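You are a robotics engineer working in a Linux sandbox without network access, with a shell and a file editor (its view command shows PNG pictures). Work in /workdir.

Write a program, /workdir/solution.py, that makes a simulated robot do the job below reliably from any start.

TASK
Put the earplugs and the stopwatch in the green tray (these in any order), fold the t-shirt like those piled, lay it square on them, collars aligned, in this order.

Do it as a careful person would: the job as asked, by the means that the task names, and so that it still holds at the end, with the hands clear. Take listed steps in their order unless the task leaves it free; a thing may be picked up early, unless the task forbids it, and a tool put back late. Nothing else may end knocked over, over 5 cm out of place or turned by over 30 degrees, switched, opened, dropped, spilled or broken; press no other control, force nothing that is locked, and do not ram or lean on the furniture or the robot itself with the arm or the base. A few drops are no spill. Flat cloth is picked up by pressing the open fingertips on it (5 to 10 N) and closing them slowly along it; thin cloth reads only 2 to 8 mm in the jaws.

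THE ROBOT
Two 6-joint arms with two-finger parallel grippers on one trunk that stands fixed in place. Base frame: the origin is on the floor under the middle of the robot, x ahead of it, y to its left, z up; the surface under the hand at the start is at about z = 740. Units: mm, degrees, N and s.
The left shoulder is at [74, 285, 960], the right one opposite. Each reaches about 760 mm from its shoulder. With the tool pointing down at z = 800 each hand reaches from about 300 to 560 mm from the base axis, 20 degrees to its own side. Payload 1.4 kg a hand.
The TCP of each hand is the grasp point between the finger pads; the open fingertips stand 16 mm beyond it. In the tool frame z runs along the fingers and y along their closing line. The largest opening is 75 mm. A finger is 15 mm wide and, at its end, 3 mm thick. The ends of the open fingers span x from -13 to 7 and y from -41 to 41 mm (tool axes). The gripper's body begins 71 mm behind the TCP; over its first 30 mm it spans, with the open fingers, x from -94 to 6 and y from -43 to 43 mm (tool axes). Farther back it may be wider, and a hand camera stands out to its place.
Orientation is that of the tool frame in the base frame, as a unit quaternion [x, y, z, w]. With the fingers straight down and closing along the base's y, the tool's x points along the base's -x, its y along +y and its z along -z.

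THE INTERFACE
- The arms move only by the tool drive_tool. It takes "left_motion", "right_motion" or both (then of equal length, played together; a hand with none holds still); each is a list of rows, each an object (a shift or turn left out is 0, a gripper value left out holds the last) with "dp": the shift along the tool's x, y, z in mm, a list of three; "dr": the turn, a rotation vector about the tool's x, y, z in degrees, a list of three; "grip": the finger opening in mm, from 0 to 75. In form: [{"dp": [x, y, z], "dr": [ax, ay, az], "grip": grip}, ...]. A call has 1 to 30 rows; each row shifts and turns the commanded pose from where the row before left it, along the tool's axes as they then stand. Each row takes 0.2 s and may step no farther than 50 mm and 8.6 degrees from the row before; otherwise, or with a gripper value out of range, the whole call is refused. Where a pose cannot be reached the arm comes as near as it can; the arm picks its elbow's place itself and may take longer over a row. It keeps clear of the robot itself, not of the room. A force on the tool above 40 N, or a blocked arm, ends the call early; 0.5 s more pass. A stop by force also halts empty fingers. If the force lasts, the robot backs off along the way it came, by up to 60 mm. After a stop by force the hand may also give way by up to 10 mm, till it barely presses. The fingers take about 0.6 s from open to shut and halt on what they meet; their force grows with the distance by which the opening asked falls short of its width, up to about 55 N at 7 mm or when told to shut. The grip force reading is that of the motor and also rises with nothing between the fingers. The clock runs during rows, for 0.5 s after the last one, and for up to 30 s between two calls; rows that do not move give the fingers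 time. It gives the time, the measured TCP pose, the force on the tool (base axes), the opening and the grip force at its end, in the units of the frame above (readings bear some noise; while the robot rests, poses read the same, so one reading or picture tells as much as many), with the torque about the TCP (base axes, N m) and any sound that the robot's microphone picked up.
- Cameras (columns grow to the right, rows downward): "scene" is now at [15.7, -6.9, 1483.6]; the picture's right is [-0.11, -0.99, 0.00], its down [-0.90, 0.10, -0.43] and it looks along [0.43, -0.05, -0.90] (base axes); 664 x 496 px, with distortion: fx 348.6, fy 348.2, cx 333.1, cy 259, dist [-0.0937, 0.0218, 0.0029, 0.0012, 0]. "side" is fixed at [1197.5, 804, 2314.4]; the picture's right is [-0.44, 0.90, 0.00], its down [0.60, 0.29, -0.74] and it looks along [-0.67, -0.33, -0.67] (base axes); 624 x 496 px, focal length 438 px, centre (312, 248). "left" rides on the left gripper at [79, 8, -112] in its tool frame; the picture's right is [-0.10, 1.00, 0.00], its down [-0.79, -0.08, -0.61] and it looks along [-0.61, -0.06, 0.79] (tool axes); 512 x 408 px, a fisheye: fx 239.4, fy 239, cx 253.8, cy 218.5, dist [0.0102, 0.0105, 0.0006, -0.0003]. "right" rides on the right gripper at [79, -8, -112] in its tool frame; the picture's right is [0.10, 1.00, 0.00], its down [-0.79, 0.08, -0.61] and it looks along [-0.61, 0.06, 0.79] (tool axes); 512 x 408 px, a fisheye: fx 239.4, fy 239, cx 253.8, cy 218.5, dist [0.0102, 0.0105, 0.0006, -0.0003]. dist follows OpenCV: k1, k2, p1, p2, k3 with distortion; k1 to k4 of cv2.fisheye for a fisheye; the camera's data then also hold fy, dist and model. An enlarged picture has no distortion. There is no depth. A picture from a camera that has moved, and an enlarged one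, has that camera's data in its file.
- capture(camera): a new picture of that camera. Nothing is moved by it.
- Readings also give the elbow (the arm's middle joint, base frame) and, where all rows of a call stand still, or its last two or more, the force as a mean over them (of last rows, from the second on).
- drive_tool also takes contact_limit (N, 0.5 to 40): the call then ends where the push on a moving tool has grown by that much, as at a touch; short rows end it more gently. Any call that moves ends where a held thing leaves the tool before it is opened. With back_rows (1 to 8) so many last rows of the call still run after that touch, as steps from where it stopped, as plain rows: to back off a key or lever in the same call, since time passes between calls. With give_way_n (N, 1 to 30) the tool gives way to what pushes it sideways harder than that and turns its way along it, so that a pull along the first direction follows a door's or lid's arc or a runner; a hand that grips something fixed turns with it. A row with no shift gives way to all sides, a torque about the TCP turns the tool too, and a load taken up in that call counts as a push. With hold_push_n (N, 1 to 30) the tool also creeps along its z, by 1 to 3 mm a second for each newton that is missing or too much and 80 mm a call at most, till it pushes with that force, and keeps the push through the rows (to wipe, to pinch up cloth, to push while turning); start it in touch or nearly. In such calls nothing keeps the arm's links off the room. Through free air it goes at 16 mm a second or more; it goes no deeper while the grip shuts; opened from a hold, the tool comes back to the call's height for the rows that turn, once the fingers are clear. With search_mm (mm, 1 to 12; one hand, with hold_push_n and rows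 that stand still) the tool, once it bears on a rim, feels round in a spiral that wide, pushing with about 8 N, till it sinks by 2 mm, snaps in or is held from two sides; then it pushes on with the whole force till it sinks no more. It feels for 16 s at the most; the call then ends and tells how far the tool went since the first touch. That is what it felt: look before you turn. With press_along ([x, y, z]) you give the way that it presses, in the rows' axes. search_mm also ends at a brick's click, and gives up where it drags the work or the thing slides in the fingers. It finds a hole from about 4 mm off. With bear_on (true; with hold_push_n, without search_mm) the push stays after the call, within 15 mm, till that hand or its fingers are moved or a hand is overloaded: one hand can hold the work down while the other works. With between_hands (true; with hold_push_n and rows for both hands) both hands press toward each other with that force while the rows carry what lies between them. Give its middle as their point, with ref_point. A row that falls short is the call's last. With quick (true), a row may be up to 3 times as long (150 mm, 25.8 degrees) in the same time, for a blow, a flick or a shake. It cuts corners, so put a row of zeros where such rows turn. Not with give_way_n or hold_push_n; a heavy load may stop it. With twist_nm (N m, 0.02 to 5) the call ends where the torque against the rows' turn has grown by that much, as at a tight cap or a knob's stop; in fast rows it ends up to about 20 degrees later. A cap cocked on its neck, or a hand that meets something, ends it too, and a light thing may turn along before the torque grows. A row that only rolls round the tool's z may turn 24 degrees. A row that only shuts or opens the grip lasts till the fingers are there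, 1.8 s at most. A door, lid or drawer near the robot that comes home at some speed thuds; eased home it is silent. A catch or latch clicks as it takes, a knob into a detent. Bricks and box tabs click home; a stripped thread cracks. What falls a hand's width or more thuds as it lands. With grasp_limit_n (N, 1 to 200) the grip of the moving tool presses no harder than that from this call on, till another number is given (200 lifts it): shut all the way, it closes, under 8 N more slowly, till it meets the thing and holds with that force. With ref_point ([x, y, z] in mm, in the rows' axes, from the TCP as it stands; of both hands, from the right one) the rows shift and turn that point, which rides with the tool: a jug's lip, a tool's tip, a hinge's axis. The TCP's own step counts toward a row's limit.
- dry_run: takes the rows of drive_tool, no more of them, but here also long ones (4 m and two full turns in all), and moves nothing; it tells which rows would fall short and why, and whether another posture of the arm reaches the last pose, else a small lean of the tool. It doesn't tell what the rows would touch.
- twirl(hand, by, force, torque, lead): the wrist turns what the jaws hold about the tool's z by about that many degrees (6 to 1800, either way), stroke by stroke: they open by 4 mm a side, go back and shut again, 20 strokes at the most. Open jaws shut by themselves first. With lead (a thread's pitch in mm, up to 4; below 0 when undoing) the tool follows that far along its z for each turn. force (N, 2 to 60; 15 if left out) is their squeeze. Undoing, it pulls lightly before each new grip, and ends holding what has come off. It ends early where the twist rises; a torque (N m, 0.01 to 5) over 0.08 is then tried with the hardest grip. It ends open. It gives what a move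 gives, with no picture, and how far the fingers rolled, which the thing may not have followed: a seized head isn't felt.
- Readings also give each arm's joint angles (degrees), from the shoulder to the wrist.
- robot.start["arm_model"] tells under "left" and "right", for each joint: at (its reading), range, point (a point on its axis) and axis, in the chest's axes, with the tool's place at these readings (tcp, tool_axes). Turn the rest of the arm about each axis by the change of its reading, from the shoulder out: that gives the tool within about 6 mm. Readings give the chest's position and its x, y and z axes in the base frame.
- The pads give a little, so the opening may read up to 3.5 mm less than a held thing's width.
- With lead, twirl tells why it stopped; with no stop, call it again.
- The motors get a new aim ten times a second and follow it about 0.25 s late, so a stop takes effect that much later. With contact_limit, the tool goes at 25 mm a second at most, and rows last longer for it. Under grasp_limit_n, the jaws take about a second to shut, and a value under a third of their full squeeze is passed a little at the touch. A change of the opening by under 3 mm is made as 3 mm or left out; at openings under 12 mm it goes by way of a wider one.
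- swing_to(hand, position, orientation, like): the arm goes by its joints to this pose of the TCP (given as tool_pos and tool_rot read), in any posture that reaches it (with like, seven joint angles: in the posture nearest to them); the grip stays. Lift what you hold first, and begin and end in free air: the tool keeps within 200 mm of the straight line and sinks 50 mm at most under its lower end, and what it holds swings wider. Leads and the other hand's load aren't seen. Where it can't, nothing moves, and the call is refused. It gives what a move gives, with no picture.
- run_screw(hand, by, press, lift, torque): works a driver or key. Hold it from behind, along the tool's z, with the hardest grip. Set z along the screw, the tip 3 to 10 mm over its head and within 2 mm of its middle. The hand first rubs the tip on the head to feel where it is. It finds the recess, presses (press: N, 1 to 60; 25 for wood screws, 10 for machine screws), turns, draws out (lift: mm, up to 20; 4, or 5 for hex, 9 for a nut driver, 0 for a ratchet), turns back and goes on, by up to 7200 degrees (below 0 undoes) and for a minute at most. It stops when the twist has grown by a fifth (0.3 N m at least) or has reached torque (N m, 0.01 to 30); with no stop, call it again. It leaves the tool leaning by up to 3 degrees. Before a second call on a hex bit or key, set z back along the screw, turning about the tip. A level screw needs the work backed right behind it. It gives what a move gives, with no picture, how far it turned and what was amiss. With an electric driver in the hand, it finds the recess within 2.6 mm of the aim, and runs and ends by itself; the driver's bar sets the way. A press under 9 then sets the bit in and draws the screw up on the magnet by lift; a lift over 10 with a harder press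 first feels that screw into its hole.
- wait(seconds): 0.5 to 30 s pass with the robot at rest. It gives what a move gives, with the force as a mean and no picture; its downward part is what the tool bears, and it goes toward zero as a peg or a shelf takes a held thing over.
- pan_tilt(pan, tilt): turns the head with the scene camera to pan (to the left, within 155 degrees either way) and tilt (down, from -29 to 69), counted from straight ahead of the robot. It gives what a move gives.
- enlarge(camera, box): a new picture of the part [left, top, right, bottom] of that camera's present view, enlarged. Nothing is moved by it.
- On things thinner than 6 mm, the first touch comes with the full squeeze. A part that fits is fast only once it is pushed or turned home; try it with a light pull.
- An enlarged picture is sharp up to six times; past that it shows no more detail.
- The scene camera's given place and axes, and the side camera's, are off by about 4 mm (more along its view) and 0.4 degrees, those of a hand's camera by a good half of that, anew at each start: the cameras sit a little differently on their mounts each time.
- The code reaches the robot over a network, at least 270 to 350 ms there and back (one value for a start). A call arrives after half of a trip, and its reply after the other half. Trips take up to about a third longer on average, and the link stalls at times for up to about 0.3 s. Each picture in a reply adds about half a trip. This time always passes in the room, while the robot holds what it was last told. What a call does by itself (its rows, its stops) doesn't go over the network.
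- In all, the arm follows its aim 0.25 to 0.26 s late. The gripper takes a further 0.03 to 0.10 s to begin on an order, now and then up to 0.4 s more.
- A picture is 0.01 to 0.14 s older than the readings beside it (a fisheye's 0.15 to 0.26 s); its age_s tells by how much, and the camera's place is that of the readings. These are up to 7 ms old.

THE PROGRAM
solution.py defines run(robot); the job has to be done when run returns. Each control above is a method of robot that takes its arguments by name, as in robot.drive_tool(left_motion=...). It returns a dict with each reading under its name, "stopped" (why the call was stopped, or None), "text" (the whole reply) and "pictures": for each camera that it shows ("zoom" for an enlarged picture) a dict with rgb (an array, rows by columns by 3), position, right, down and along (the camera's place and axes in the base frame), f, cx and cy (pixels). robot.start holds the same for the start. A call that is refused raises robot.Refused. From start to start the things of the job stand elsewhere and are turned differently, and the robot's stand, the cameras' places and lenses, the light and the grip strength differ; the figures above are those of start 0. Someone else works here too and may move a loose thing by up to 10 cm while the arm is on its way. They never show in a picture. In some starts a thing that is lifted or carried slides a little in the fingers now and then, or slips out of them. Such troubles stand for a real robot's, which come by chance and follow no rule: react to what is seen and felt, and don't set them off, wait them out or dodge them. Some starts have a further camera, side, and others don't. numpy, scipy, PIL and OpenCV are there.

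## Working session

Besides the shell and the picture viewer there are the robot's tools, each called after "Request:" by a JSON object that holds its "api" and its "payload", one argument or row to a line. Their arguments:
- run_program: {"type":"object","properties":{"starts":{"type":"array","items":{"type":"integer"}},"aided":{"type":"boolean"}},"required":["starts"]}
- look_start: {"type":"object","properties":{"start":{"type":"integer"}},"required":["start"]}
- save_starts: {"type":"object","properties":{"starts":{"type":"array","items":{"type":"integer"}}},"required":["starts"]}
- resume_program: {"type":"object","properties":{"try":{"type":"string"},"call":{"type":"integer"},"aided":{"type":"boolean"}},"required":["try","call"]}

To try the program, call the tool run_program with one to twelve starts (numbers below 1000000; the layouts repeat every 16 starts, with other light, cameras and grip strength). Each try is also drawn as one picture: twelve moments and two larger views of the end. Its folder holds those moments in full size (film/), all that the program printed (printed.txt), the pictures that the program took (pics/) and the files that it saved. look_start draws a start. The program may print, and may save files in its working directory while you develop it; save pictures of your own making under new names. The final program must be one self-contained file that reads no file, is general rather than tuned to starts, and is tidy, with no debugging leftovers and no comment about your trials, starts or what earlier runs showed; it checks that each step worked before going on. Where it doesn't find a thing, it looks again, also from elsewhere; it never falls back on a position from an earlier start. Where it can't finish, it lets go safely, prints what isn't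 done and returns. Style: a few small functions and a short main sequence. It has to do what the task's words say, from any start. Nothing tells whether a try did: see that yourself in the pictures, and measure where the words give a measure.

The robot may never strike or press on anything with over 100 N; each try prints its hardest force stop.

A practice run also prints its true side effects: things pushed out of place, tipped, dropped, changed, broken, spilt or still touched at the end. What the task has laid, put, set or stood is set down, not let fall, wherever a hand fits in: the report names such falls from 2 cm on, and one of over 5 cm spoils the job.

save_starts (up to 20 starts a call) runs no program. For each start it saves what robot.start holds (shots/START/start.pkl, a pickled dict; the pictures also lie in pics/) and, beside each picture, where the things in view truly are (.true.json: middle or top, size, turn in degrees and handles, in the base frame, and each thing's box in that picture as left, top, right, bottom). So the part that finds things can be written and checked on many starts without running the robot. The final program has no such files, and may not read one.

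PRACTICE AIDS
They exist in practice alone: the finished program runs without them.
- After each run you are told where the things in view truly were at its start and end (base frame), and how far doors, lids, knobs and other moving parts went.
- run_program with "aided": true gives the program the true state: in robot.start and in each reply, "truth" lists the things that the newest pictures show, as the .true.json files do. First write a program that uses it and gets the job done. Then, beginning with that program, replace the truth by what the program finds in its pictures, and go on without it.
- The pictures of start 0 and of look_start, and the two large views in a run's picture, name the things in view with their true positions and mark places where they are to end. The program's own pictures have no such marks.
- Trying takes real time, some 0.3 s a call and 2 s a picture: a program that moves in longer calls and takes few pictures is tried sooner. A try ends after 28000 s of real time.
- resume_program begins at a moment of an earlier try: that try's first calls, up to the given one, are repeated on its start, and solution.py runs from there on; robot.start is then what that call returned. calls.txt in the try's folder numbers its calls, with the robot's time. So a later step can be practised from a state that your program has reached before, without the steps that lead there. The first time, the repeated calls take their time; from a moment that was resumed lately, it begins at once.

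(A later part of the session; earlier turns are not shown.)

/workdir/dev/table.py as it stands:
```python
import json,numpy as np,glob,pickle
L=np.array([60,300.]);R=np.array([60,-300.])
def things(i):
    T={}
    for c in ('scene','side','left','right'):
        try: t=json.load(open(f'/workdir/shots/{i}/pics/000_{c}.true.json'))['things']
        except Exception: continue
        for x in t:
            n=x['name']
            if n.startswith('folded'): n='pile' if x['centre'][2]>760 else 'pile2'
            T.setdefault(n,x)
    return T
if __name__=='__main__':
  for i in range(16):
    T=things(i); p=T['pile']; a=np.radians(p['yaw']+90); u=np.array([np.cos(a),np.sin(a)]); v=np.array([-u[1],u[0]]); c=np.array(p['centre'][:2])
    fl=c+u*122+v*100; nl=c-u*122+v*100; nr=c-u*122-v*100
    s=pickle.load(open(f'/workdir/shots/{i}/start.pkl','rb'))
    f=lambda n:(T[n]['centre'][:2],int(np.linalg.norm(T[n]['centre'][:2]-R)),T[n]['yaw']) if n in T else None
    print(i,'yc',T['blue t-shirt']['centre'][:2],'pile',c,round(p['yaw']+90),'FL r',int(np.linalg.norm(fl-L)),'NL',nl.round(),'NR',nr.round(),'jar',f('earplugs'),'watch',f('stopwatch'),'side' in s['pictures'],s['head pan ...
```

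```bash
cd /workdir; ls; ls dev runs; cat dev/core.py
```

```text
dev
pics
runs
shots
solution.py
start0
view
dev:
_t.py
calib.py
calib2.py
calib3.py
calib4.py
calib5.py
calib6.py
cam.py
comp.py
core.py
core0.py
core1.py
e1.py
e2.py
e3.py
e4.py
e5.py
fake.py
fake2.py
kin.py
lib.py
mont.py
see.py
t1.py
table.py
tops.py

runs:
002_start4
003_start0
003_start15
003_start2
003_start9
004_start0
004_start15
004_start2
004_start9
005_start0
005_start1
005_start10
005_start11
005_start12
005_start13
005_start15
005_start2
005_start3
005_start5
005_start7
005_start8
006_start0
006_start10
006_start12
006_start13
006_start14
006_start2
006_start4
006_start6
006_start7
006_start9
import time, json
import numpy as np
import cv2
from scipy.spatial.transform import Rotation

HANDS = ('left', 'right')
BASE = {'left': np.array([60., 300., 960.]), 'right': np.array([60., -300., 960.])}
X, Y, UP = np.eye(3)
TIP = np.array([-3., 0., 16.])
WRIST = TIP + [44., 0., 166.3]
LOW = np.array([-140., -88., -90., -72., -86., -116.])
HIGH = np.array([140., 118., 159., 99.5, 86., 116.])
TABLE = 740.
CLOTH = 742.
STIFF = np.array([80., 80., 80., 25., 10., 10.])
OBSTACLES = []


def unit(deg):
    a = np.radians(deg)
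    return np.stack([np.cos(a), np.sin(a), 0 * a], -1)


def heading(d):
    return np.degrees(np.arctan2(d[..., 1], d[..., 0]))


def turn(axis, deg=1.):
    return Rotation.from_rotvec(axis * np.asarray(deg, float)[..., None], degrees=True).as_matrix()


def rotvec(m):
    return Rotation.from_matrix(m).as_rotvec(degrees=True)


def angle(a, b):
    return np.degrees(np.arccos(((a * b).sum((-2, -1)) / 2 - .5).clip(-1, 1)))


def between(a, b, share):
    return a @ turn(rotvec(a.T @ b), share)


def tool(yaw=0, lean=0):
    return turn(UP, yaw) @ turn(Y, 180 - lean)


def inverse(hand, tip, rot):
    m = rot.reshape(-1, 3, 3)
    w = tip - m @ WRIST - BASE[hand]
    out = unit(heading(w))
    x, z = m[:, :, 0], m[:, :, 2]
    pitch = np.arctan2(-z[:, 2], (z * out).sum(1))
    a, b = (w * out).sum(1) - 20 - 74 * np.cos(pitch), w[:, 2] + 74 * np.sin(pitch)
    span = np.hypot(a, b)
    bend = np.arccos(np.clip((span ** 2 - 264 ** 2 - 252.2 ** 2) / (2 * 264 * 252.2), -1, 1))
    shoulder = np.arctan2(a, b) - np.arctan2(252.2 * np.sin(bend), 264 + 252.2 * np.cos(bend))
    x0 = -out * np.sin(pitch)[:, None] - UP * np.cos(pitch)[:, None]
    roll = np.arctan2((np.cross(z, x0) * x).sum(1), (x0 * x).sum(1))
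    sway = np.arcsin((z * np.cross(UP, out)).sum(1).clip(-1, 1))
    q = np.c_[heading(w), np.degrees(np.c_[shoulder, bend, np.pi / 2 + pitch - shoulder - bend, sway, roll])]
    return q, np.minimum(np.minimum(q - LOW, HIGH - q).min(1), (516 - span) * .4)


def solve(hand, tip, rot):
    return inverse(hand, np.asarray(tip, float), rot)[0][0]


def forward(hand, q):
    q = np.atleast_2d(q)
    out = unit(q[:, 0])
    points = [BASE[hand] + 20 * out]
    for length, slope in zip((264, 252.2, 74), np.radians(np.cumsum(q[:, 1:4], 1)).T):
        points.append(points[-1] + length * (out * np.sin(slope)[:, None] + UP * np.cos(slope)[:, None]))
    rot = turn(UP, q[:, 0]) @ turn(Y, q[:, 1:4].sum(1)) @ turn(X, -q[:, 4]) @ turn(UP, q[:, 5])
    return points[-1] + rot @ WRIST, rot, np.stack(points, 1)


def _hull():
    rings = [(16, -13, 7, 41), (-10, -34, 7, 46), (-37, -55, 7, 50), (-59, -94, 7, 62), (-85, -94, 7, 43), (-109, -90, 15, 32), (-174, -76, -12, 32)]
    body = [(x, y, z) for z, near, far, half in rings for x in (near, far) for y in (-half, half)]
    camera = [(x, y, z) for x in (66, 98) for y in (-16, 16) for z in (-130, -98)]
    return np.array(body + camera + [(35, 0, -112)]) - TIP


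HULL = _hull()


def clearance(tip, rot):
    """Least distance (mm) of the hand from the robot's plate, the table and known things."""
    x, y, z = np.moveaxis(rot.reshape(-1, 3, 3) @ HULL.T + np.reshape(tip, (-1, 3, 1)), 1, 0)
    room = np.maximum(np.maximum(x - 164, np.abs(y) - 440), z - 867).min(1)
    x, y, z = x[:, 8:], y[:, 8:], z[:, 8:]
    room = np.minimum(room, z.min(1) - TABLE)
    for centre, half, top in OBSTACLES:
        room = np.minimum(room, np.maximum(np.maximum(np.abs(x - centre[0]) - half[0], np.abs(y - centre[1]) - half[1]), z - top).min(1))
    return room


def pick(hand, tip, rots, cost, margin=6, quiet=False):
    short = np.maximum(margin - inverse(hand, tip, rots)[1], 0) + np.maximum(6 - clearance(tip, rots), 0)
    i = int(np.argmin(20 * short + cost))
    if short[i] > 3 and not quiet:
        print('SHORT', hand, np.round(tip), round(short[i], 1))
    return rots[i]


def level(hand, tip, yaw, lean=0, twist=2., either=True, **kw):
    """Posture with both fingertips equally high and the elbow well bent, as near as can be to tool(yaw, lean)."""
    off, leans = (g.ravel() for g in np.meshgrid(np.arange(-180, 180, 4.), np.arange(-60, 61, 2.)))
    rots = tool(yaw + off, leans)
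    q = inverse(hand, tip, rots)[0]
    off = np.abs((off + 90) % 180 - 90 if either else off)
    return pick(hand, tip, rots, np.hypot(twist * off, leans - lean) + .05 * np.abs(q[:, 5]) + 1.5 * np.maximum(55 - q[:, 2], 0), **kw)


_g = np.random.default_rng(0).normal(size=(2500, 3))
_g *= (120 * np.linspace(0, 1, len(_g)) ** .7 / np.linalg.norm(_g, axis=1))[:, None]
NEAR = [turn(_g), turn(_g[::5], .2), turn(_g[::5], .05)]


def near(hand, tip, like, **kw):
    """Posture that reaches tip and is least turned from like."""
    best = like
    for i, turns in enumerate(NEAR):
        rots = turns @ best
        best = pick(hand, tip, rots, angle(rots, like), quiet=i < 2, **kw)
    return best


def tell(m):
    z = m[:, 2]
    return 'y%.0f l%.0f t%.0f' % (np.degrees(np.arctan2(-m[0, 1], m[1, 1])), np.degrees(np.arccos(-z[2].clip(-1, 1))), heading(z))


def jacobian(hand, q):
    tips = forward(hand, q + np.r_[np.zeros((1, 6)), np.eye(6) * .01])[0]
    return (tips[1:] - tips[0]).T / np.radians(.01) / 1000


def pressing(hand, q, force):
    """Joint aim with which the soft arm presses down at q with this force."""
    return q + np.degrees(-force * jacobian(hand, q)[2] / STIFF)


PARK = {'left': (np.array([250., 550, 930]), tool(50)), 'right': (np.array([220., -620, 930]), tool(-60))}
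LOG = []


class Arms:
    def __init__(self, robot):
        self.robot, self.last = robot, robot.start
        self.aim = {h: solve(h, *self.pose(h)) for h in HANDS}

    def pose(self, h):
        rot = Rotation.from_quat(self.last[h + '_tool_rot']).as_matrix()
        return self.last[h + '_tool_pos'] + rot @ TIP, rot

    def goal(self, h):
        tip, rot, _ = forward(h, self.aim[h])
        return tip[0], rot[0]

    def gap(self, h):
        return self.last[h + '_finger_gap']

    def swing(self, h, tip, rot):
        self.last = self.robot.swing_to(hand=h, position=(tip - rot @ TIP).tolist(), orientation=Rotation.from_matrix(rot).as_quat().tolist())
        self.aim[h] = solve(h, tip, rot)

    def go(self, *stations, tag='', **options):
        """Each station maps hands to joint aims; it may also hold 'grip', 'step' (mm a row) and 'rows'."""
        hands = [h for h in HANDS if any(h in s for s in stations)]
        rows = {h: [] for h in hands}
        before = dict(self.aim)
        for s in stations:
            n = s.get('rows', 1)
            for h in hands:
                tips, rots, _ = forward(h, np.linspace(self.aim[h], s.get(h, self.aim[h]), 9))
                shift = np.linalg.norm(np.diff(tips, axis=0), axis=1).max() / s.get('step', 44)
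                n = max(n, int(np.ceil(8 * max(shift, angle(rots[:-1], rots[1:]).max() / 8.2))))
            for h in hands:
                tips, rots, _ = forward(h, np.linspace(self.aim[h], s.get(h, self.aim[h]), n + 1))
                tcp = tips - rots @ TIP
                new = [{'dp': (r0.T @ dp).tolist(), 'dr': rotvec(r0.T @ r1).tolist()} for dp, r0, r1 in zip(np.diff(tcp, axis=0), rots, rots[1:])]
                if 'grip' in s and h in s:
                    new[0]['grip'] = float(s['grip'])
                rows[h] += new
                before[h], self.aim[h] = self.aim[h], s.get(h, self.aim[h])
        ok = True
        for k in range(0, len(rows[hands[0]]), 30):
            self.last = self.robot.drive_tool(**{h + '_motion': rows[h][k:k + 30] for h in hands}, **options)
            if self.last['stopped'] or 'out of reach' in self.last['text']:
                print('STOP', tag, self.last['stopped'], [l[-150:] for l in self.last['text'].split('\n') if 'out of reach' in l])
                self.aim.update({h: solve(h, *self.pose(h)) for h in hands})
                ok = False
                break
        for h in hands:
            LOG.append(dict(tag=tag, h=h, t=self.last['time_s'], wall=time.time(), aim=self.aim[h].tolist(), before=before[h].tolist(), q=solve(h, *self.pose(h)).tolist(), F=self.last[h + '_force'], T=self.last[h + '_torque'], gap=self.gap(h), ok=ok))
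        json.dump(LOG, open('log.json', 'w'))
        return ok


def project(pic, points):
    d = np.asarray(points, float) - pic['position']
    x, y, z = d @ pic['right'], d @ pic['down'], d @ pic['along']
    k = pic.get('dist')
    if pic.get('model') == 'fisheye':
        r = np.hypot(x, y) + 1e-9
        t = np.arctan2(r, z)
        s = t * (1 + k[0] * t ** 2 + k[1] * t ** 4 + k[2] * t ** 6 + k[3] * t ** 8) / r
        u, v = x * s, y * s
    else:
        u, v = x / z, y / z
        if k is not None:
            r2 = u * u + v * v
            s = 1 + k[0] * r2 + k[1] * r2 ** 2 + k[4] * r2 ** 3
            u, v = u * s + 2 * k[2] * u * v + k[3] * (r2 + 2 * u * u), v * s + k[2] * (r2 + 2 * v * v) + 2 * k[3] * u * v
    return np.stack([pic['f'] * u + pic['cx'], pic.get('fy', pic['f']) * v + pic['cy']], -1)


def zoom(robot, pic, name, lo, hi):
    pts = np.array([[x, y, z] for x in (lo[0], hi[0]) for y in (lo[1], hi[1]) for z in (lo[2], hi[2])])
    uv = project(pic, pts); h, w = pic['rgb'].shape[:2]
    a = np.clip(uv.min(0), 0, [w, h]); b = np.clip(uv.max(0), 0, [w, h])
    return robot.enlarge(camera=name, box=[int(a[0]), int(a[1]), int(b[0]), int(b[1])])['pictures']['zoom']


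def plan_view(pic, z, centre, half, res=1.):
    """The picture laid on the level z: colours and base-frame xy of a square grid."""
    g = np.arange(-half, half, res)
    xy = np.stack(np.meshgrid(centre[0] - g, centre[1] - g, indexing='ij'), -1)
    uv = project(pic, np.dstack([xy, np.full(xy.shape[:2], z)])).astype(np.float32)
    return cv2.remap(cv2.GaussianBlur(pic['rgb'], (0, 0), .7), uv[..., 0], uv[..., 1], cv2.INTER_LINEAR).astype(np.float32), xy


def blue(rgb):
    r, g, b = np.moveaxis(rgb, -1, 0)
    return cv2.morphologyEx((((b - r) / (b + r + 12) > .2) & (b > g)).astype(np.uint8), cv2.MORPH_OPEN, np.ones((3, 3))) > 0


def extreme(points, direction, depth=2.5):
    d = points @ direction[:2]
    return points[d > d.max() - depth].mean(0)


def truth_of(r, name):
    things = r['truth']['things'] if isinstance(r['truth'], dict) else r['truth']
    return sorted([t for t in things if t['name'] == name], key=lambda t: -t['centre'][2])[0]


def shirt_frame(r):
    c = np.array(truth_of(r, 'blue t-shirt')['own_corners'])
    o = (c[0] + c[1]) / 2
    v = (c[1] - c[0]) * [1, 1, 0]; v /= np.linalg.norm(v)
    u = np.cross(v, UP)
    return lambda a, b, z=0: o + u * a + v * b + UP * z


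PANS = [-6.4, 8.4, -4.6, 3.4, -3.8, -7.3, 1.7, 8.2, 16.3, 11.7, 4.4, 1.9, -2.1, -4.3, -9.1, -2.3]


BALLS = np.array([(-44, 0, -130), (-44, 0, -90), (-70, 25, -70), (-70, -25, -70), (-15, 25, -70), (-15, -25, -70), (-15, 20, -25), (-15, -20, -25), (-3, 20, 5), (-3, -20, 5), (82, 0, -115), (40, 0, -113)]) - TIP
RADII = np.array([40] * 5 + [45] + [40] * 8 + [28] * 4 + [22, 22, 12, 12, 24, 10])


def apart(ql, qr):
    def balls(h, q):
        t, r, p = forward(h, q); f = np.linspace(0, 1, 6)[:-1, None]
        return np.concatenate([p[0, 0] + (p[0, 1] - p[0, 0]) * f, p[0, 1] + (p[0, 2] - p[0, 1]) * f, p[0, 2:], t + BALLS @ r[0].T])
    return (np.linalg.norm(balls('left', ql)[:, None] - balls('right', qr), axis=-1) - RADII[:, None] - RADII).min()
```

```bash
cd /workdir; cat dev/see.py; echo ------; cat dev/e5.py; echo -----; cat dev/fake2.py
```

```text
from scipy.ndimage import map_coordinates
from scipy.optimize import least_squares

GRID = np.stack(np.meshgrid(np.arange(140., 860, 1.5), np.arange(-700., 700, 1.5), indexing='ij'), -1)


def plan(pic, z):
    """The picture's colours at the places of GRID on the level z."""
    uv = project(pic, np.dstack([GRID, np.full(GRID.shape[:2], z)])).astype(np.float32)
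    return cv2.remap(cv2.GaussianBlur(pic['rgb'], (0, 0), .6), uv[..., 0], uv[..., 1], cv2.INTER_LINEAR).astype(np.float32)


def patches(mask, least=0):
    n, label, stats, _ = cv2.connectedComponentsWithStats(mask.astype(np.uint8), connectivity=4)
    return [label == i for i in np.argsort(-stats[:, 4]) if i and stats[i, 4] * 2.25 >= least]


def filled(mask):
    from scipy.ndimage import binary_fill_holes
    return binary_fill_holes(mask)


def shirt_mask(pic):
    return filled(patches(blue(plan(pic, 745)))[0])


def rays(pic, uv):
    p = (uv - [pic['cx'], pic['cy']]) / [pic['f'], pic['fy']]
    seen = t = np.linalg.norm(p, axis=1) + 1e-9
    for _ in range(6):
        t = seen / np.polyval(np.r_[pic['dist'][::-1], 1], t * t)
    return np.c_[p * (np.sin(t) / seen)[:, None], np.cos(t)] @ np.array([pic['right'], pic['down'], pic['along']])


def hand_error(pic, tip, mask):
    """Where the fingertips truly are less where they are read, from the shirt's outline in the hand's picture."""
    rgb = cv2.GaussianBlur(pic['rgb'], (0, 0), .8).astype(np.float32)
    cloth = blue(rgb)
    red = rgb[..., 0]
    bare = ~cloth & (red > .42 * np.percentile(red[~cloth], 85))
    rim = cloth & ~(cv2.erode(cloth.astype(np.uint8), np.ones((3, 3))) > 0) & (cv2.dilate(bare.astype(np.uint8), np.ones((7, 7))) > 0)
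    d = rays(pic, np.argwhere(rim)[:, ::-1].astype(float))
    m = mask.astype(np.uint8)
    field = 1.5 * cv2.GaussianBlur(cv2.distanceTransform(1 - m, cv2.DIST_L2, 5) - cv2.distanceTransform(m, cv2.DIST_L2, 5), (0, 0), 1).astype(float)

    def landing(e):
        r = turn(e[3:])
        eye, ray = tip + e[:3] + r @ (pic['position'] - tip), d @ r.T
        far = (745 - eye[2]) / np.minimum(ray[:, 2], -.05)
        p = eye[:2] + far[:, None] * ray[:, :2]
        return p, map_coordinates(field, ((p - GRID[0, 0]) / 1.5).T, order=1, mode='nearest'), far

    p, off, far = landing(np.zeros(6))
    keep = (far < 420) & (d[:, 2] < -.25) & (p[:, 0] > 215) & (np.abs(off) < 15 + .15 * far)
    d, weight = d[keep], 100 * np.sqrt(-d[keep, 2]) / far[keep]
    if len(d) < 60:
        return None
    e = np.zeros(6)
    for scale in (5, 1.5):
        e = least_squares(lambda e: np.r_[landing(e)[1] * weight, e[:3] / 3, e[3:] / 2], e, loss='cauchy', f_scale=scale).x
    res = np.abs(landing(e)[1] * weight)
    return e, len(d), (res < 1).mean(), landing(e)[0], p[keep]
------


def at_z(p, z=CLOTH):
    return np.array([p[0], p[1], z])


def look(robot, pic):
    return shirt_mask(zoom(robot, pic, 'scene', (170, -400, 740), (790, 420, 740)))


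def flat_frame(mask):
    pts = GRID[mask]
    v = Y
    for _ in range(3):
        u = np.cross(v, UP)
        left, right = (extreme(pts, .26 * u + s * v) for s in (1, -1))
        v = unit(heading(left - right))
    u = np.cross(v, UP)
    return at_z((left + right) / 2), u, v, np.linalg.norm(left - right) / 2


def edge(mask, u, v, lo=.04, hi=.9):
    """Line fitted to the outline on the side v: a point, its direction and the worst stray."""
    pts = GRID[mask]
    a, b = pts @ u[:2], pts @ v[:2]
    cuts = a.min() + np.linspace(lo, hi, 30) * np.ptp(a)
    side = np.array([b[np.abs(a - c) < 2].max() for c in cuts])
    k = np.polyfit(cuts, side, 1)
    d = u + k[0] * v
    return at_z(u * cuts.mean() + v * side.mean()), d / np.linalg.norm(d), np.abs(side - np.polyval(k, cuts)).max()


def path(a, tips, ends=None, step=35):
    """Stations that lead each hand's fingertips along its points, turning evenly to the end posture."""
    st = [{'step': step} for _ in next(iter(tips.values()))]
    for h, pts in tips.items():
        rot = a.goal(h)[1]
        end = near(h, pts[-1], (ends or {}).get(h, rot))
        for i, p in enumerate(pts):
            st[i][h] = solve(h, p, near(h, p, between(rot, end, (i + 1) / len(pts))))
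    if len(tips) == 2:
        print('apart', round(min(apart(s['left'], s['right']) for s in st)), end=' ')
    return st


def pinch(robot, a, mask, spots, rots, sweep, opening, depth=1.):
    hands = list(spots)
    a.go({**{h: solve(h, spots[h] + UP * 130, near(h, spots[h] + UP * 130, rots[h])) for h in hands}, 'grip': opening},
         {**{h: solve(h, spots[h] + UP * 25, rots[h]) for h in hands}, 'step': 30}, {'rows': 1}, tag='hover')
    if len(hands) == 2:
        print('apart', round(apart(a.aim['left'], a.aim['right'])), end=' ')
    aim, err, push = {}, {}, {}
    for h in hands:
        r = hand_error(robot.capture(camera=h)['pictures'][h], a.pose(h)[0], mask)
        err[h] = r[0][:3] * [1, 1, 0] if r else 0 * UP
        lag = (a.goal(h)[0] - a.pose(h)[0]) * [1, 1, 0]
        aim[h] = spots[h] - err[h] + .6 * lag
        out = (spots[h] - BASE[h]) * [1, 1, 0]
        push[h] = -(8 + .048 * np.linalg.norm(out)) * depth * (UP + .25 * out / np.linalg.norm(out))
    a.go({**{h: solve(h, aim[h] + UP * 15, rots[h]) for h in hands}, 'rows': 2}, {**{h: solve(h, aim[h] - UP * 10, rots[h]) for h in hands}, 'step': 14},
         {**{h: solve(h, aim[h] + push[h], rots[h]) for h in hands}, 'step': 14}, tag='press')
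    for h in hands:
        print(h[0], tell(rots[h]), 'err', err[h][:2].round(), 'at', (a.pose(h)[0] + err[h] - spots[h]).round(), 'F', round(a.last[h + '_force'][2]), end=' ')
        robot.capture(camera=h)
    a.go(*[{**{h: solve(h, aim[h] + push[h] + sweep * (opening - g) / 2 - UP * .2 * i, rots[h]) for h in hands}, 'grip': g} for i, g in enumerate(np.linspace(opening, 0, 4)[1:])], tag='close')
    print('gap', [a.gap(h) for h in hands])
    return err


def release(robot, a, hands, opening=45, away=0 * UP):
    print('end', [(tell(a.goal(h)[1]), (a.pose(h)[0] - a.goal(h)[0]).round().tolist(), a.gap(h)) for h in hands])
    for h in hands:
        robot.capture(camera=h)
    goals = {h: a.goal(h) for h in hands}
    a.go({**{h: solve(h, p + UP, r) for h, (p, r) in goals.items()}, 'grip': opening, 'rows': 3},
         {h: solve(h, p + away + UP * 100, near(h, p + away + UP * 100, r)) for h, (p, r) in goals.items()}, {h: solve(h, *PARK[h]) for h in hands}, tag='away')


def arc(start, end, height, n=8):
    t = np.radians(np.linspace(0, 180, n + 1)[1:])[:, None]
    return start + (end - start) * (1 - np.cos(t)) / 2 + UP * height * np.sin(t)


def fold_flap(robot, a, mask, inset, opening, du, high):
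    o, u, v, span = flat_frame(mask)
    out = unit(heading(v) + 10)
    spot = o + v * (span - 10 - opening / 2) - u * inset
    err = pinch(robot, a, mask, {'left': spot}, {'left': level('left', spot, heading(out) - 90)}, -out, opening)['left']
    held = spot - out * opening / 2
    d = (held - o) @ v - 105
    a.go(*path(a, {'left': arc(held, held - v * (2 * d - 5) + u * du + UP * 25, high * d - 12) - err}), tag='flap')
    release(robot, a, ['left'])


def turn_over(robot, a, mask, pile_edge, where, opening, bite, height):
    p, u, stray = edge(mask, X, Y)
    v = np.cross(UP, u)
    top = ((GRID[mask] - p[:2]) @ u[:2]).max()
    print('edge', p.round(), round(heading(u), 1), round(stray))
    spots = {h: p + u * (top - 510 + w) - v * (bite - opening / 2) for h, w in where.items()}
    err = pinch(robot, a, mask, spots, {h: level(h, s, heading(u)) for h, s in spots.items()}, -v, opening)
    pull = max(0, max(pile_edge + 45, -270 if len(where) == 1 else -200) - (p[1] - 410))
    tips = {}
    for h, s in spots.items():
        held = s - v * opening / 2
        taut = u * 4 * (1 if h == 'left' else -1) * (len(where) - 1)
        lead = [held + UP * 12] + [held + UP * 18 + v * pull * f for f in (.33, .67, 1)]
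        tips[h] = np.r_[lead, arc(lead[-1], lead[-1] - v * 2 * (207 - bite) + UP * 5, height - 20)] - err[h] + taut
    print('pull', round(pull), end=' ')
    a.go(*path(a, tips), tag='page')
    release(robot, a, list(where))


def lay(robot, a, mask, pile, opening):
    (pl, ul, sl), (pr, ur, sr) = edge(mask, X, Y), edge(mask, X, -Y)
    u = unit(heading(ul + ur)); v = np.cross(UP, u)
    along = GRID[mask] @ u[:2]
    print('strip', pl.round(), pr.round(), round(heading(ul), 1), round(heading(ur), 1), round(sl), round(sr), 'len', round(np.ptp(along)))
    mid = along.max() - 256
    spots = {}
    for h, s in (('left', 1), ('right', -1)):
        b = s * (s * GRID[mask][np.abs(along - mid) < 20] @ v[:2]).max()
        spots[h] = at_z(u * mid + v * (b - s * 20))
    rots = {'left': level('left', spots['left'], heading(u) - 90, 36, either=False), 'right': level('right', spots['right'], heading(u) - 90, -20, either=False)}
    err = pinch(robot, a, mask, spots, rots, 0 * UP, opening)
    half = np.linalg.norm(spots['left'] - spots['right']) / 2 + 4
    pu = unit(pile['yaw'] + 90); pv = np.cross(UP, pu)
    hang = 256 - opening / 2
    end = at_z(pile['centre'], 781 + 22) + pu * (122 + 10 - hang)
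    end += pu * max(0, 203 + half * abs(pv[0]) - end[0])
    start = (spots['left'] + spots['right']) / 2
    def within(c, w):
        d = (c + w * half - BASE['left']) * [1, 1, 0]
        return c - d * max(0, 1 - 742 / np.linalg.norm(d))
    far = end + pu * (hang + 5) + UP * hang
    up = [(start + UP * z, v) for z in (20, 90, 160, 230, far[2] + 10 - CLOTH)]
    over = [(up[-1][0] + (far - up[-1][0]) * f, unit(heading(v) + (heading(pv) - heading(v)) * f)) for f in (.33, .67, 1)]
    down = [(end + pu * (hang - 15) * f + UP * (hang - 45) * f, pv) for f in np.linspace(1, 0, 6)]
    tips = lambda way: {h: np.array([within(c, w) + s * w * half for c, w in way]) - err[h] for h, s in (('left', 1), ('right', -1))}
    a.go(*path(a, tips(up + over), {h: turn(UP, heading(pv) - heading(v)) @ rots[h] for h in HANDS}, 40), {'rows': 2}, tag='carry')
    print([(tell(a.goal(h)[1]), (a.pose(h)[0] - a.goal(h)[0]).round().tolist(), a.gap(h)) for h in HANDS])
    robot.capture(camera='scene')
    if 'side' in robot.start['pictures']:
        zoom(robot, robot.start['pictures']['side'], 'side', at_z(far, 740) - [250, 200, 0], far + [100, 200, 50])
    a.go(*path(a, tips(down), {h: turn(UP, heading(pv) - heading(v)) @ rots[h] for h in HANDS}, 25), tag='lay')
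    release(robot, a, list(HANDS), 35, X * 25)


def plate_test(robot, a):
    import re
    rot = turn(Y, 35) @ tool(-90)
    for g in (0, 75):
        a.go({'left': a.aim['left'] + .05, 'grip': g, 'rows': 4})
        tips, rots, _ = forward('left', np.linspace(a.aim['left'], solve('left', [260, 100, 800], rot), 8))
        tips = np.r_[tips, [[230 - 4 * i, 100, 800] for i in range(20)]]; rots = np.r_[rots, [rot] * 20]
        rows = [{'dp': (r0.T @ dp).tolist(), 'dr': rotvec(r0.T @ r1).tolist()} for dp, r0, r1 in zip(np.diff(tips - rots @ TIP, axis=0), rots, rots[1:])]
        m = re.search(r'\(row (\d+): ([^;]*)', robot.dry_run(left_motion=rows)['text'])
        print('plate', g, m and (tips[int(m.group(1))][0], m.group(2)))


def run(robot):
    a = Arms(robot)
    k = PANS.index(robot.start['head pan, tilt'][0])
    pile = truth_of(robot.start, 'folded blue t-shirt')
    OBSTACLES.append((np.array(pile['centre'][:2]), np.array([130, 120]), 785))
    one, two, wide = {'left': 255}, {'left': 400, 'right': 100}, {'left': 440, 'right': 60}
    flap, page, last = {
        0: ((10, 44, 15, .6), (one, 45, 35, 50), 40),
        2: ((10, 44, 15, .45), (two, 45, 35, 60), 55),
        13: ((22, 44, 15, .6), (wide, 45, 35, 100), 40),
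        14: ((22, 44, 25, .45), (one, 45, 28, 110), 55),
        4: ((10, 44, 25, .7), (two, 45, 28, 110), 40),
        7: ((22, 44, 5, .6), (wide, 45, 28, 50), 55),
        12: ((10, 44, 5, .45), (one, 55, 45, 160), 40),
        5: ((22, 44, 15, .7), (two, 55, 45, 150), 40),
        9: ((10, 44, 25, .6), (one, 45, 35, 80), 55),
        15: ((22, 44, 15, .45), (two, 45, 35, 80), 40)}[k]
    for h in HANDS:
        a.swing(h, *PARK[h])
    if k == 0:
        plate_test(robot, a)
    robot.pan_tilt(pan=0, tilt=62)
    pic = robot.capture(camera='scene')['pictures']['scene']
    fold_flap(robot, a, look(robot, pic), *flap)
    turn_over(robot, a, look(robot, pic), pile['centre'][1] + 110 + 122 * abs(unit(pile['yaw'] + 90)[1]), *page)
    lay(robot, a, look(robot, pic), pile, last)
    c = np.array(pile['centre'])
    zoom(robot, pic, 'scene', c - [170, 170, 30], c + [170, 170, 30])
-----
"""fake run with synthetic masks"""
import sys,importlib.util,numpy as np,cv2
sys.path.insert(0,'/workdir/dev')
from fake import Fake
from table import things
sp=importlib.util.spec_from_file_location('sol','/workdir/solution.py');m=importlib.util.module_from_spec(sp);sp.loader.exec_module(m)
def poly(i,pts,shift=0):
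    c=np.array(things(i)['blue t-shirt']['own_corners']); o=(c[0]+c[1])[:2]/2; v=(c[1]-c[0])[:2]; v/=np.linalg.norm(v); u=np.array([v[1],-v[0]])
    P=np.array([o+u*a+v*(b+shift) for a,b in pts]); im=np.zeros(m.GRID.shape[:2],np.uint8)
    cv2.fillPoly(im,[((P-m.GRID[0,0])/1.5)[:,::-1].round().astype(np.int32)],1); return im>0
half=[(0,182),(300,178),(297,228),(386,275),(465,150),(510,55)]; cut=[(0,105),(487,105),(510,55)]
mir=lambda h:[(a,-b) for a,b in h[::-1]]
for i in map(int,sys.argv[1:]):
    print('==',i); f=Fake(i); m.OBSTACLES.clear(); m.LOG.clear(); n=[0]
    def look(*a):
        n[0]+=1
        if n[0]==1: return poly(i,half+[(484,0)]+mir(half))
        if n[0]==2: return poly(i,cut+[(484,0)]+mir(half))
        y=m.forward('left',[l for l in m.LOG if l['tag']=='page' and l['h']=='left'][-1]['q'])[0][0][1]
        return poly(i,cut+[(484,0)]+mir(cut),y-35+105-things(i)['blue t-shirt']['centre'][1])
    m.look=look; m.hand_error=lambda *a:None
    m.run(f); print('T',round(f.r['time_s']))
```

View /workdir/start0/pics/000_scene.png

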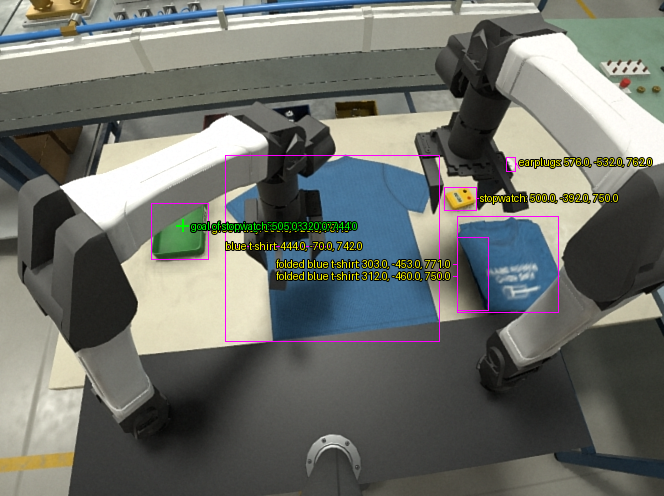

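View /workdir/start0/pics/000_side.png

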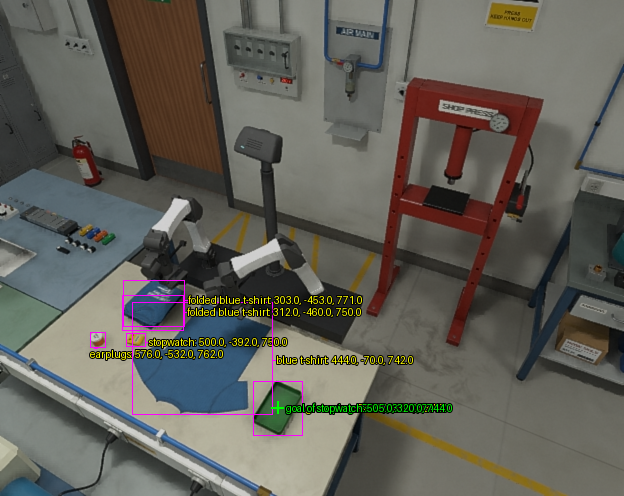

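```bash
cd /workdir/dev; cat table.py | head -30; python3 table.py; cat tops.py; cat mont.py; cat cam.py; cat fake.py
```

```text
import json,numpy as np,glob,pickle
L=np.array([60,300.]);R=np.array([60,-300.])
def things(i):
    T={}
    for c in ('scene','side','left','right'):
        try: t=json.load(open(f'/workdir/shots/{i}/pics/000_{c}.true.json'))['things']
        except Exception: continue
        for x in t:
            n=x['name']
            if n.startswith('folded'): n='pile' if x['centre'][2]>760 else 'pile2'
            T.setdefault(n,x)
    return T
if __name__=='__main__':
  for i in range(16):
    T=things(i); p=T['pile']; a=np.radians(p['yaw']+90); u=np.array([np.cos(a),np.sin(a)]); v=np.array([-u[1],u[0]]); c=np.array(p['centre'][:2])
    fl=c+u*122+v*100; nl=c-u*122+v*100; nr=c-u*122-v*100
    s=pickle.load(open(f'/workdir/shots/{i}/start.pkl','rb'))
    f=lambda n:(T[n]['centre'][:2],int(np.linalg.norm(T[n]['centre'][:2]-R)),T[n]['yaw']) if n in T else None
    print(i,'yc',T['blue t-shirt']['centre'][:2],'pile',c,round(p['yaw']+90),'FL r',int(np.linalg.norm(fl-L)),'NL',nl.round(),'NR',nr.round(),'jar',f('earplugs'),'watch',f('stopwatch'),'side' in s['pictures'],s['head pan, tilt'][0], s['chest position'])
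0 yc [444.0, -70.0] pile [ 303. -453.] 1 FL r 745 NL [ 179. -355.] NR [ 183. -555.] jar ([576.0, -532.0], 565, -110.0) watch ([500.0, -392.0], 449, 13.0) True -6.4 [0.1, -0.0, 960.2]
1 yc [444.0, 80.0] pile [ 321. -303.] -7 FL r 651 NL [ 212. -189.] NR [ 188. -387.] jar ([564.0, -327.0], 504, 26.0) watch ([549.0, -232.0], 493, 89.0) True 8.4 [-0.0, -0.1, 960.0]
2 yc [444.0, -70.0] pile [ 316. -426.] -8 FL r 753 NL [ 209. -310.] NR [ 181. -508.] jar ([679.0, -493.0], 648, -138.0) watch ([545.0, -482.0], 518, -63.0) True -4.6 [-0.1, 0.1, 960.1]
3 yc [444.0, 80.0] pile [ 308. -247.] -2 FL r 585 NL [ 190. -143.] NR [ 183. -343.] jar ([624.0, -451.0], 583, -145.0) watch ([536.0, -267.0], 477, 127.0) True 3.4 [-0.0, -0.0, 959.9]
4 yc [444.0, -20.0] pile [ 306. -377.] 5 FL r 670 NL [ 176. -288.] NR [ 193. -487.] jar ([573.0, -492.0], 547, 88.0) watch ([549.0, -407.0], 500, 6.0) True -3.8 [-0.1, 0.0, 960.0]
5 yc [494.0, -20.0] pile [ 360. -378.] -5 FL r 729 NL [ 247. -268.] NR [ 230. -467.] jar ([577.0, -360.0], 520, -34.0) watch ([571.0, -466.0], 537, -107.0) True -7.3 [-0.0, -0.1, 960.1]
6 yc [444.0, 80.0] pile [ 312. -266.] 2 FL r 592 NL [ 187. -170.] NR [ 194. -370.] jar ([702.0, -249.0], 644, -159.0) watch ([543.0, -313.0], 483, -127.0) True 1.7 [-0.0, 0.3, 960.1]
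7 yc [444.0, -20.0] pile [ 303. -379.] 10 FL r 657 NL [ 165. -302.] NR [ 200. -499.] jar ([561.0, -399.0], 510, 136.0) watch ([697.0, -322.0], 637, 90.0) True 8.2 [-0.1, -0.1, 960.1]
8 yc [444.0, 80.0] pile [ 291. -253.] 5 FL r 560 NL [ 161. -164.] NR [ 178. -363.] jar ([699.0, -217.0], 644, 91.0) watch ([505.0, -251.0], 447, -76.0) True 16.3 [-0.1, 0.2, 960.0]
9 yc [444.0, 80.0] pile [ 307. -261.] 6 FL r 574 NL [ 175. -174.] NR [ 196. -373.] jar ([708.0, -242.0], 650, -101.0) watch ([533.0, -452.0], 496, 119.0) True 11.7 [-0.2, -0.1, 960.0]
10 yc [444.0, 80.0] pile [ 302. -283.] -1 FL r 607 NL [ 182. -181.] NR [ 178. -381.] jar ([759.0, -222.0], 703, 80.0) watch ([518.0, -434.0], 477, -42.0) True 4.4 [0.1, -0.0, 960.0]
11 yc [494.0, 80.0] pile [ 347. -315.] -6 FL r 674 NL [ 236. -203.] NR [ 215. -402.] jar ([555.0, -331.0], 495, -1.0) watch ([561.0, -462.0], 526, 17.0) True 1.9 [0.0, 0.2, 960.0]
12 yc [444.0, -20.0] pile [ 297. -413.] -4 FL r 721 NL [ 182. -305.] NR [ 168. -504.] jar ([708.0, -354.0], 650, -62.0) watch ([534.0, -364.0], 478, -90.0) True -2.1 [-0.1, 0.2, 960.0]
13 yc [444.0, -70.0] pile [ 327. -453.] -1 FL r 762 NL [ 207. -351.] NR [ 203. -551.] jar ([772.0, -371.0], 715, 26.0) watch ([550.0, -468.0], 518, -4.0) True -4.3 [0.1, 0.1, 960.0]
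14 yc [444.0, -70.0] pile [ 300. -392.] 0 FL r 693 NL [ 178. -292.] NR [ 178. -492.] jar ([535.0, -560.0], 541, 6.0) watch ([537.0, -395.0], 486, -138.0) True -9.1 [0.1, -0.1, 959.9]
15 yc [444.0, 80.0] pile [ 335. -284.] -17 FL r 672 NL [ 248. -153.] NR [ 189. -344.] jar ([689.0, -348.0], 630, 107.0) watch ([464.0, -489.0], 446, 71.0) True -2.3 [0.0, -0.0, 960.0]
"""plan views of scene zooms: python3 tops.py RUN starts... [-k idx,idx] """
import sys,glob,cv2,numpy as np
sys.path.insert(0,'/workdir/dev')
from cam import load,project
from table import things
def view(f,i,size=400,box=(150,760,-305,305),lines=True,z=744):
    T=things(i%16); c=np.array(T['blue t-shirt']['own_corners']); o=(c[0]+c[1])/2; v=(c[1]-c[0])*[1,1,0]; v/=np.linalg.norm(v); u=np.cross(v,[0,0,1.])
    yc=T['blue t-shirt']['centre'][1]; s=(box[1]-box[0])/size
    X,Y=np.meshgrid(np.arange(box[1],box[0],-s),np.arange(box[3],box[2],-s)+yc,indexing='ij')
    pic=load(f); uv=project(pic,np.stack([X,Y,0*X+z],-1)).astype(np.float32)
    im=cv2.remap(cv2.GaussianBlur(pic['rgb'],(0,0),.6),uv[...,0],uv[...,1],cv2.INTER_LINEAR)[:,:,::-1]
    im=np.clip((im/255.)**.8*270,0,255).astype(np.uint8).copy()
    if lines:
        for sg in (1,-1):
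            for a in range(0,500,16):
                p=o+u*a+v*105*sg; cv2.circle(im,(int((box[3]+yc-p[1])/s),int((box[1]-p[0])/s)),1,(0,0,255),-1)
    cv2.putText(im,f.split('/')[-3][4:]+' '+f.split('/')[-1][:3],(3,12),0,.45,(0,0,200)); return im
def tile(ims,cols,out='/workdir/view/a.png'):
    h=max(i.shape[0] for i in ims);w=max(i.shape[1] for i in ims)
    ims=[cv2.copyMakeBorder(i,0,h-i.shape[0],0,w-i.shape[1],0) for i in ims]; ims+= [ims[0]*0]*(-len(ims)%cols)
    cv2.imwrite(out,np.vstack([np.hstack(ims[k:k+cols]) for k in range(0,len(ims),cols)]))
if __name__=='__main__':
    run,cols,size,idx=sys.argv[1],int(sys.argv[2]),int(sys.argv[3]),[int(x) for x in sys.argv[4].split(',')]
    ims=[]
    for s in sys.argv[5:]:
        fs=sorted(glob.glob(f'/workdir/runs/{run}_start{s}/pics/*_zoom.png'))
        ims+=[view(fs[k],int(s),size) for k in idx if -len(fs)<=k<len(fs)]
    tile(ims,cols)
import sys,cv2,numpy as np
def mont(files,out,cols=3,w=560):
    ims=[]
    for f in files:
        i=cv2.imread(f) if isinstance(f,str) else f
        i=cv2.resize(i,(w,int(w*i.shape[0]/i.shape[1])),interpolation=cv2.INTER_AREA if w<i.shape[1] else cv2.INTER_CUBIC)
        if isinstance(f,str): cv2.putText(i,f.split('/')[-3][:12]+' '+f.split('/')[-1][:-4],(4,14),0,0.5,(0,0,255),1)
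        ims.append(i)
    h=max(i.shape[0] for i in ims)
    ims=[np.pad(i,((0,h-i.shape[0]),(0,0),(0,0))) for i in ims]
    while len(ims)%cols: ims.append(np.zeros_like(ims[0]))
    cv2.imwrite(out,np.vstack([np.hstack(ims[k:k+cols]) for k in range(0,len(ims),cols)]))
if __name__=='__main__':
    mont(sys.argv[3:],'/workdir/view/a.png',int(sys.argv[1]),int(sys.argv[2]))
import numpy as np, cv2, json, pickle
def load(path):
    d=json.load(open(path.replace('.png','.json')))
    d={k:(np.array(v) if isinstance(v,list) else v) for k,v in d.items()}
    d['rgb']=cv2.imread(path)[:,:,::-1].copy()
    return d
def project(pic,P):
    P=np.asarray(P,float); d=P-pic['position']
    x,y,z=d@pic['right'],d@pic['down'],d@pic['along']
    k=pic.get('dist')
    if pic.get('model')=='fisheye':
        r=np.hypot(x,y)+1e-9; t=np.arctan2(r,z)
        s=t*(1+k[0]*t**2+k[1]*t**4+k[2]*t**6+k[3]*t**8)/r
        u,v=x*s,y*s
    else:
        u,v=x/z,y/z
        if k is not None:
            r2=u*u+v*v; s=1+k[0]*r2+k[1]*r2**2+k[4]*r2**3
            u,v=u*s+2*k[2]*u*v+k[3]*(r2+2*u*u), v*s+k[2]*(r2+2*v*v)+2*k[3]*u*v
    return np.stack([pic['f']*u+pic['cx'],pic.get('fy',pic['f'])*v+pic['cy']],-1)
def top(pic,z,x0=100,x1=900,y0=-700,y1=700,s=1.0):
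    xs=np.arange(x1,x0,-s); ys=np.arange(y1,y0,-s)
    X,Y=np.meshgrid(xs,ys,indexing='ij')
    uv=project(pic,np.stack([X,Y,np.full_like(X,z,dtype=float)],-1)).astype(np.float32)
    return cv2.remap(pic['rgb'],uv[...,0],uv[...,1],cv2.INTER_CUBIC)
def grid(im,x0=100,x1=900,y0=-700,y1=700,s=1.0,step=100):
    im=np.ascontiguousarray(im[:,:,::-1])
    for x in range(int(np.floor(x0/step))*step+step,int(x1),step):
        r=int((x1-x)/s); im[r,::4]=(0,0,255); cv2.putText(im,str(x),(2,r-2),0,0.4,(0,0,255))
    for y in range(int(np.floor(y0/step))*step+step,int(y1),step):
        c=int((y1-y)/s); im[::4,c]=(0,0,255); cv2.putText(im,str(y),(c+2,12),0,0.4,(0,0,255))
    return im
"""Kinematic stand-in for the robot, to catch crashes before a real try."""
import sys,pickle,json,numpy as np,importlib.util
from scipy.spatial.transform import Rotation as Rot
class Fake:
    class Refused(Exception): pass
    def __init__(s,i):
        s.start=pickle.load(open(f'/workdir/shots/{i}/start.pkl','rb'))
        s.start['truth']=sum([json.load(open(f'/workdir/shots/{i}/pics/000_{c}.true.json'))['things'] for c in s.start['pictures']],[])
        s.r=dict(s.start); s.r['text']=''
    def drive_tool(s,**k):
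        s.r=dict(s.r)
        for h in ('left','right'):
            rows=k.get(h+'_motion')
            if not rows: continue
            assert len(rows)<=30
            p=np.array(s.r[h+'_tool_pos']);R=Rot.from_quat(s.r[h+'_tool_rot'])
            for r in rows:
                dp=r.get('dp',[0,0,0]);dr=r.get('dr',[0,0,0])
                assert np.linalg.norm(dp)<=50 and (np.linalg.norm(dr)<=8.6 or (abs(dr[0])+abs(dr[1])<1e-6 and abs(dr[2])<=24)),r
                p=p+R.apply(dp);R=R*Rot.from_rotvec(dr,degrees=True)
                if 'grip' in r: assert 0<=r['grip']<=75; s.r[h+'_finger_gap']=max(r['grip'],4)
            s.r[h+'_tool_pos']=p.tolist();s.r[h+'_tool_rot']=R.as_quat().tolist(); n=len(rows)
        s.r['time_s']+=.85+.2*n
        return s.r
    def swing_to(s,hand,position,orientation,like=None):
        s.r=dict(s.r); s.r[hand+'_tool_pos']=position; s.r[hand+'_tool_rot']=orientation; return s.r
    def pan_tilt(s,**k): return s.r
    def wait(s,**k): return s.r
    def dry_run(s,**k): return s.r
    def capture(s,camera): return dict(s.r,pictures=s.start['pictures'])
    def enlarge(s,camera,box): return dict(s.r,pictures={'zoom':s.start['pictures'][camera]})
if __name__=='__main__':
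    sp=importlib.util.spec_from_file_location('sol','/workdir/solution.py');m=importlib.util.module_from_spec(sp);sp.loader.exec_module(m)
    for i in sys.argv[1:]:
        print('==',i); f=Fake(int(i)); m.run(f); print('T',f.r['time_s'])
```

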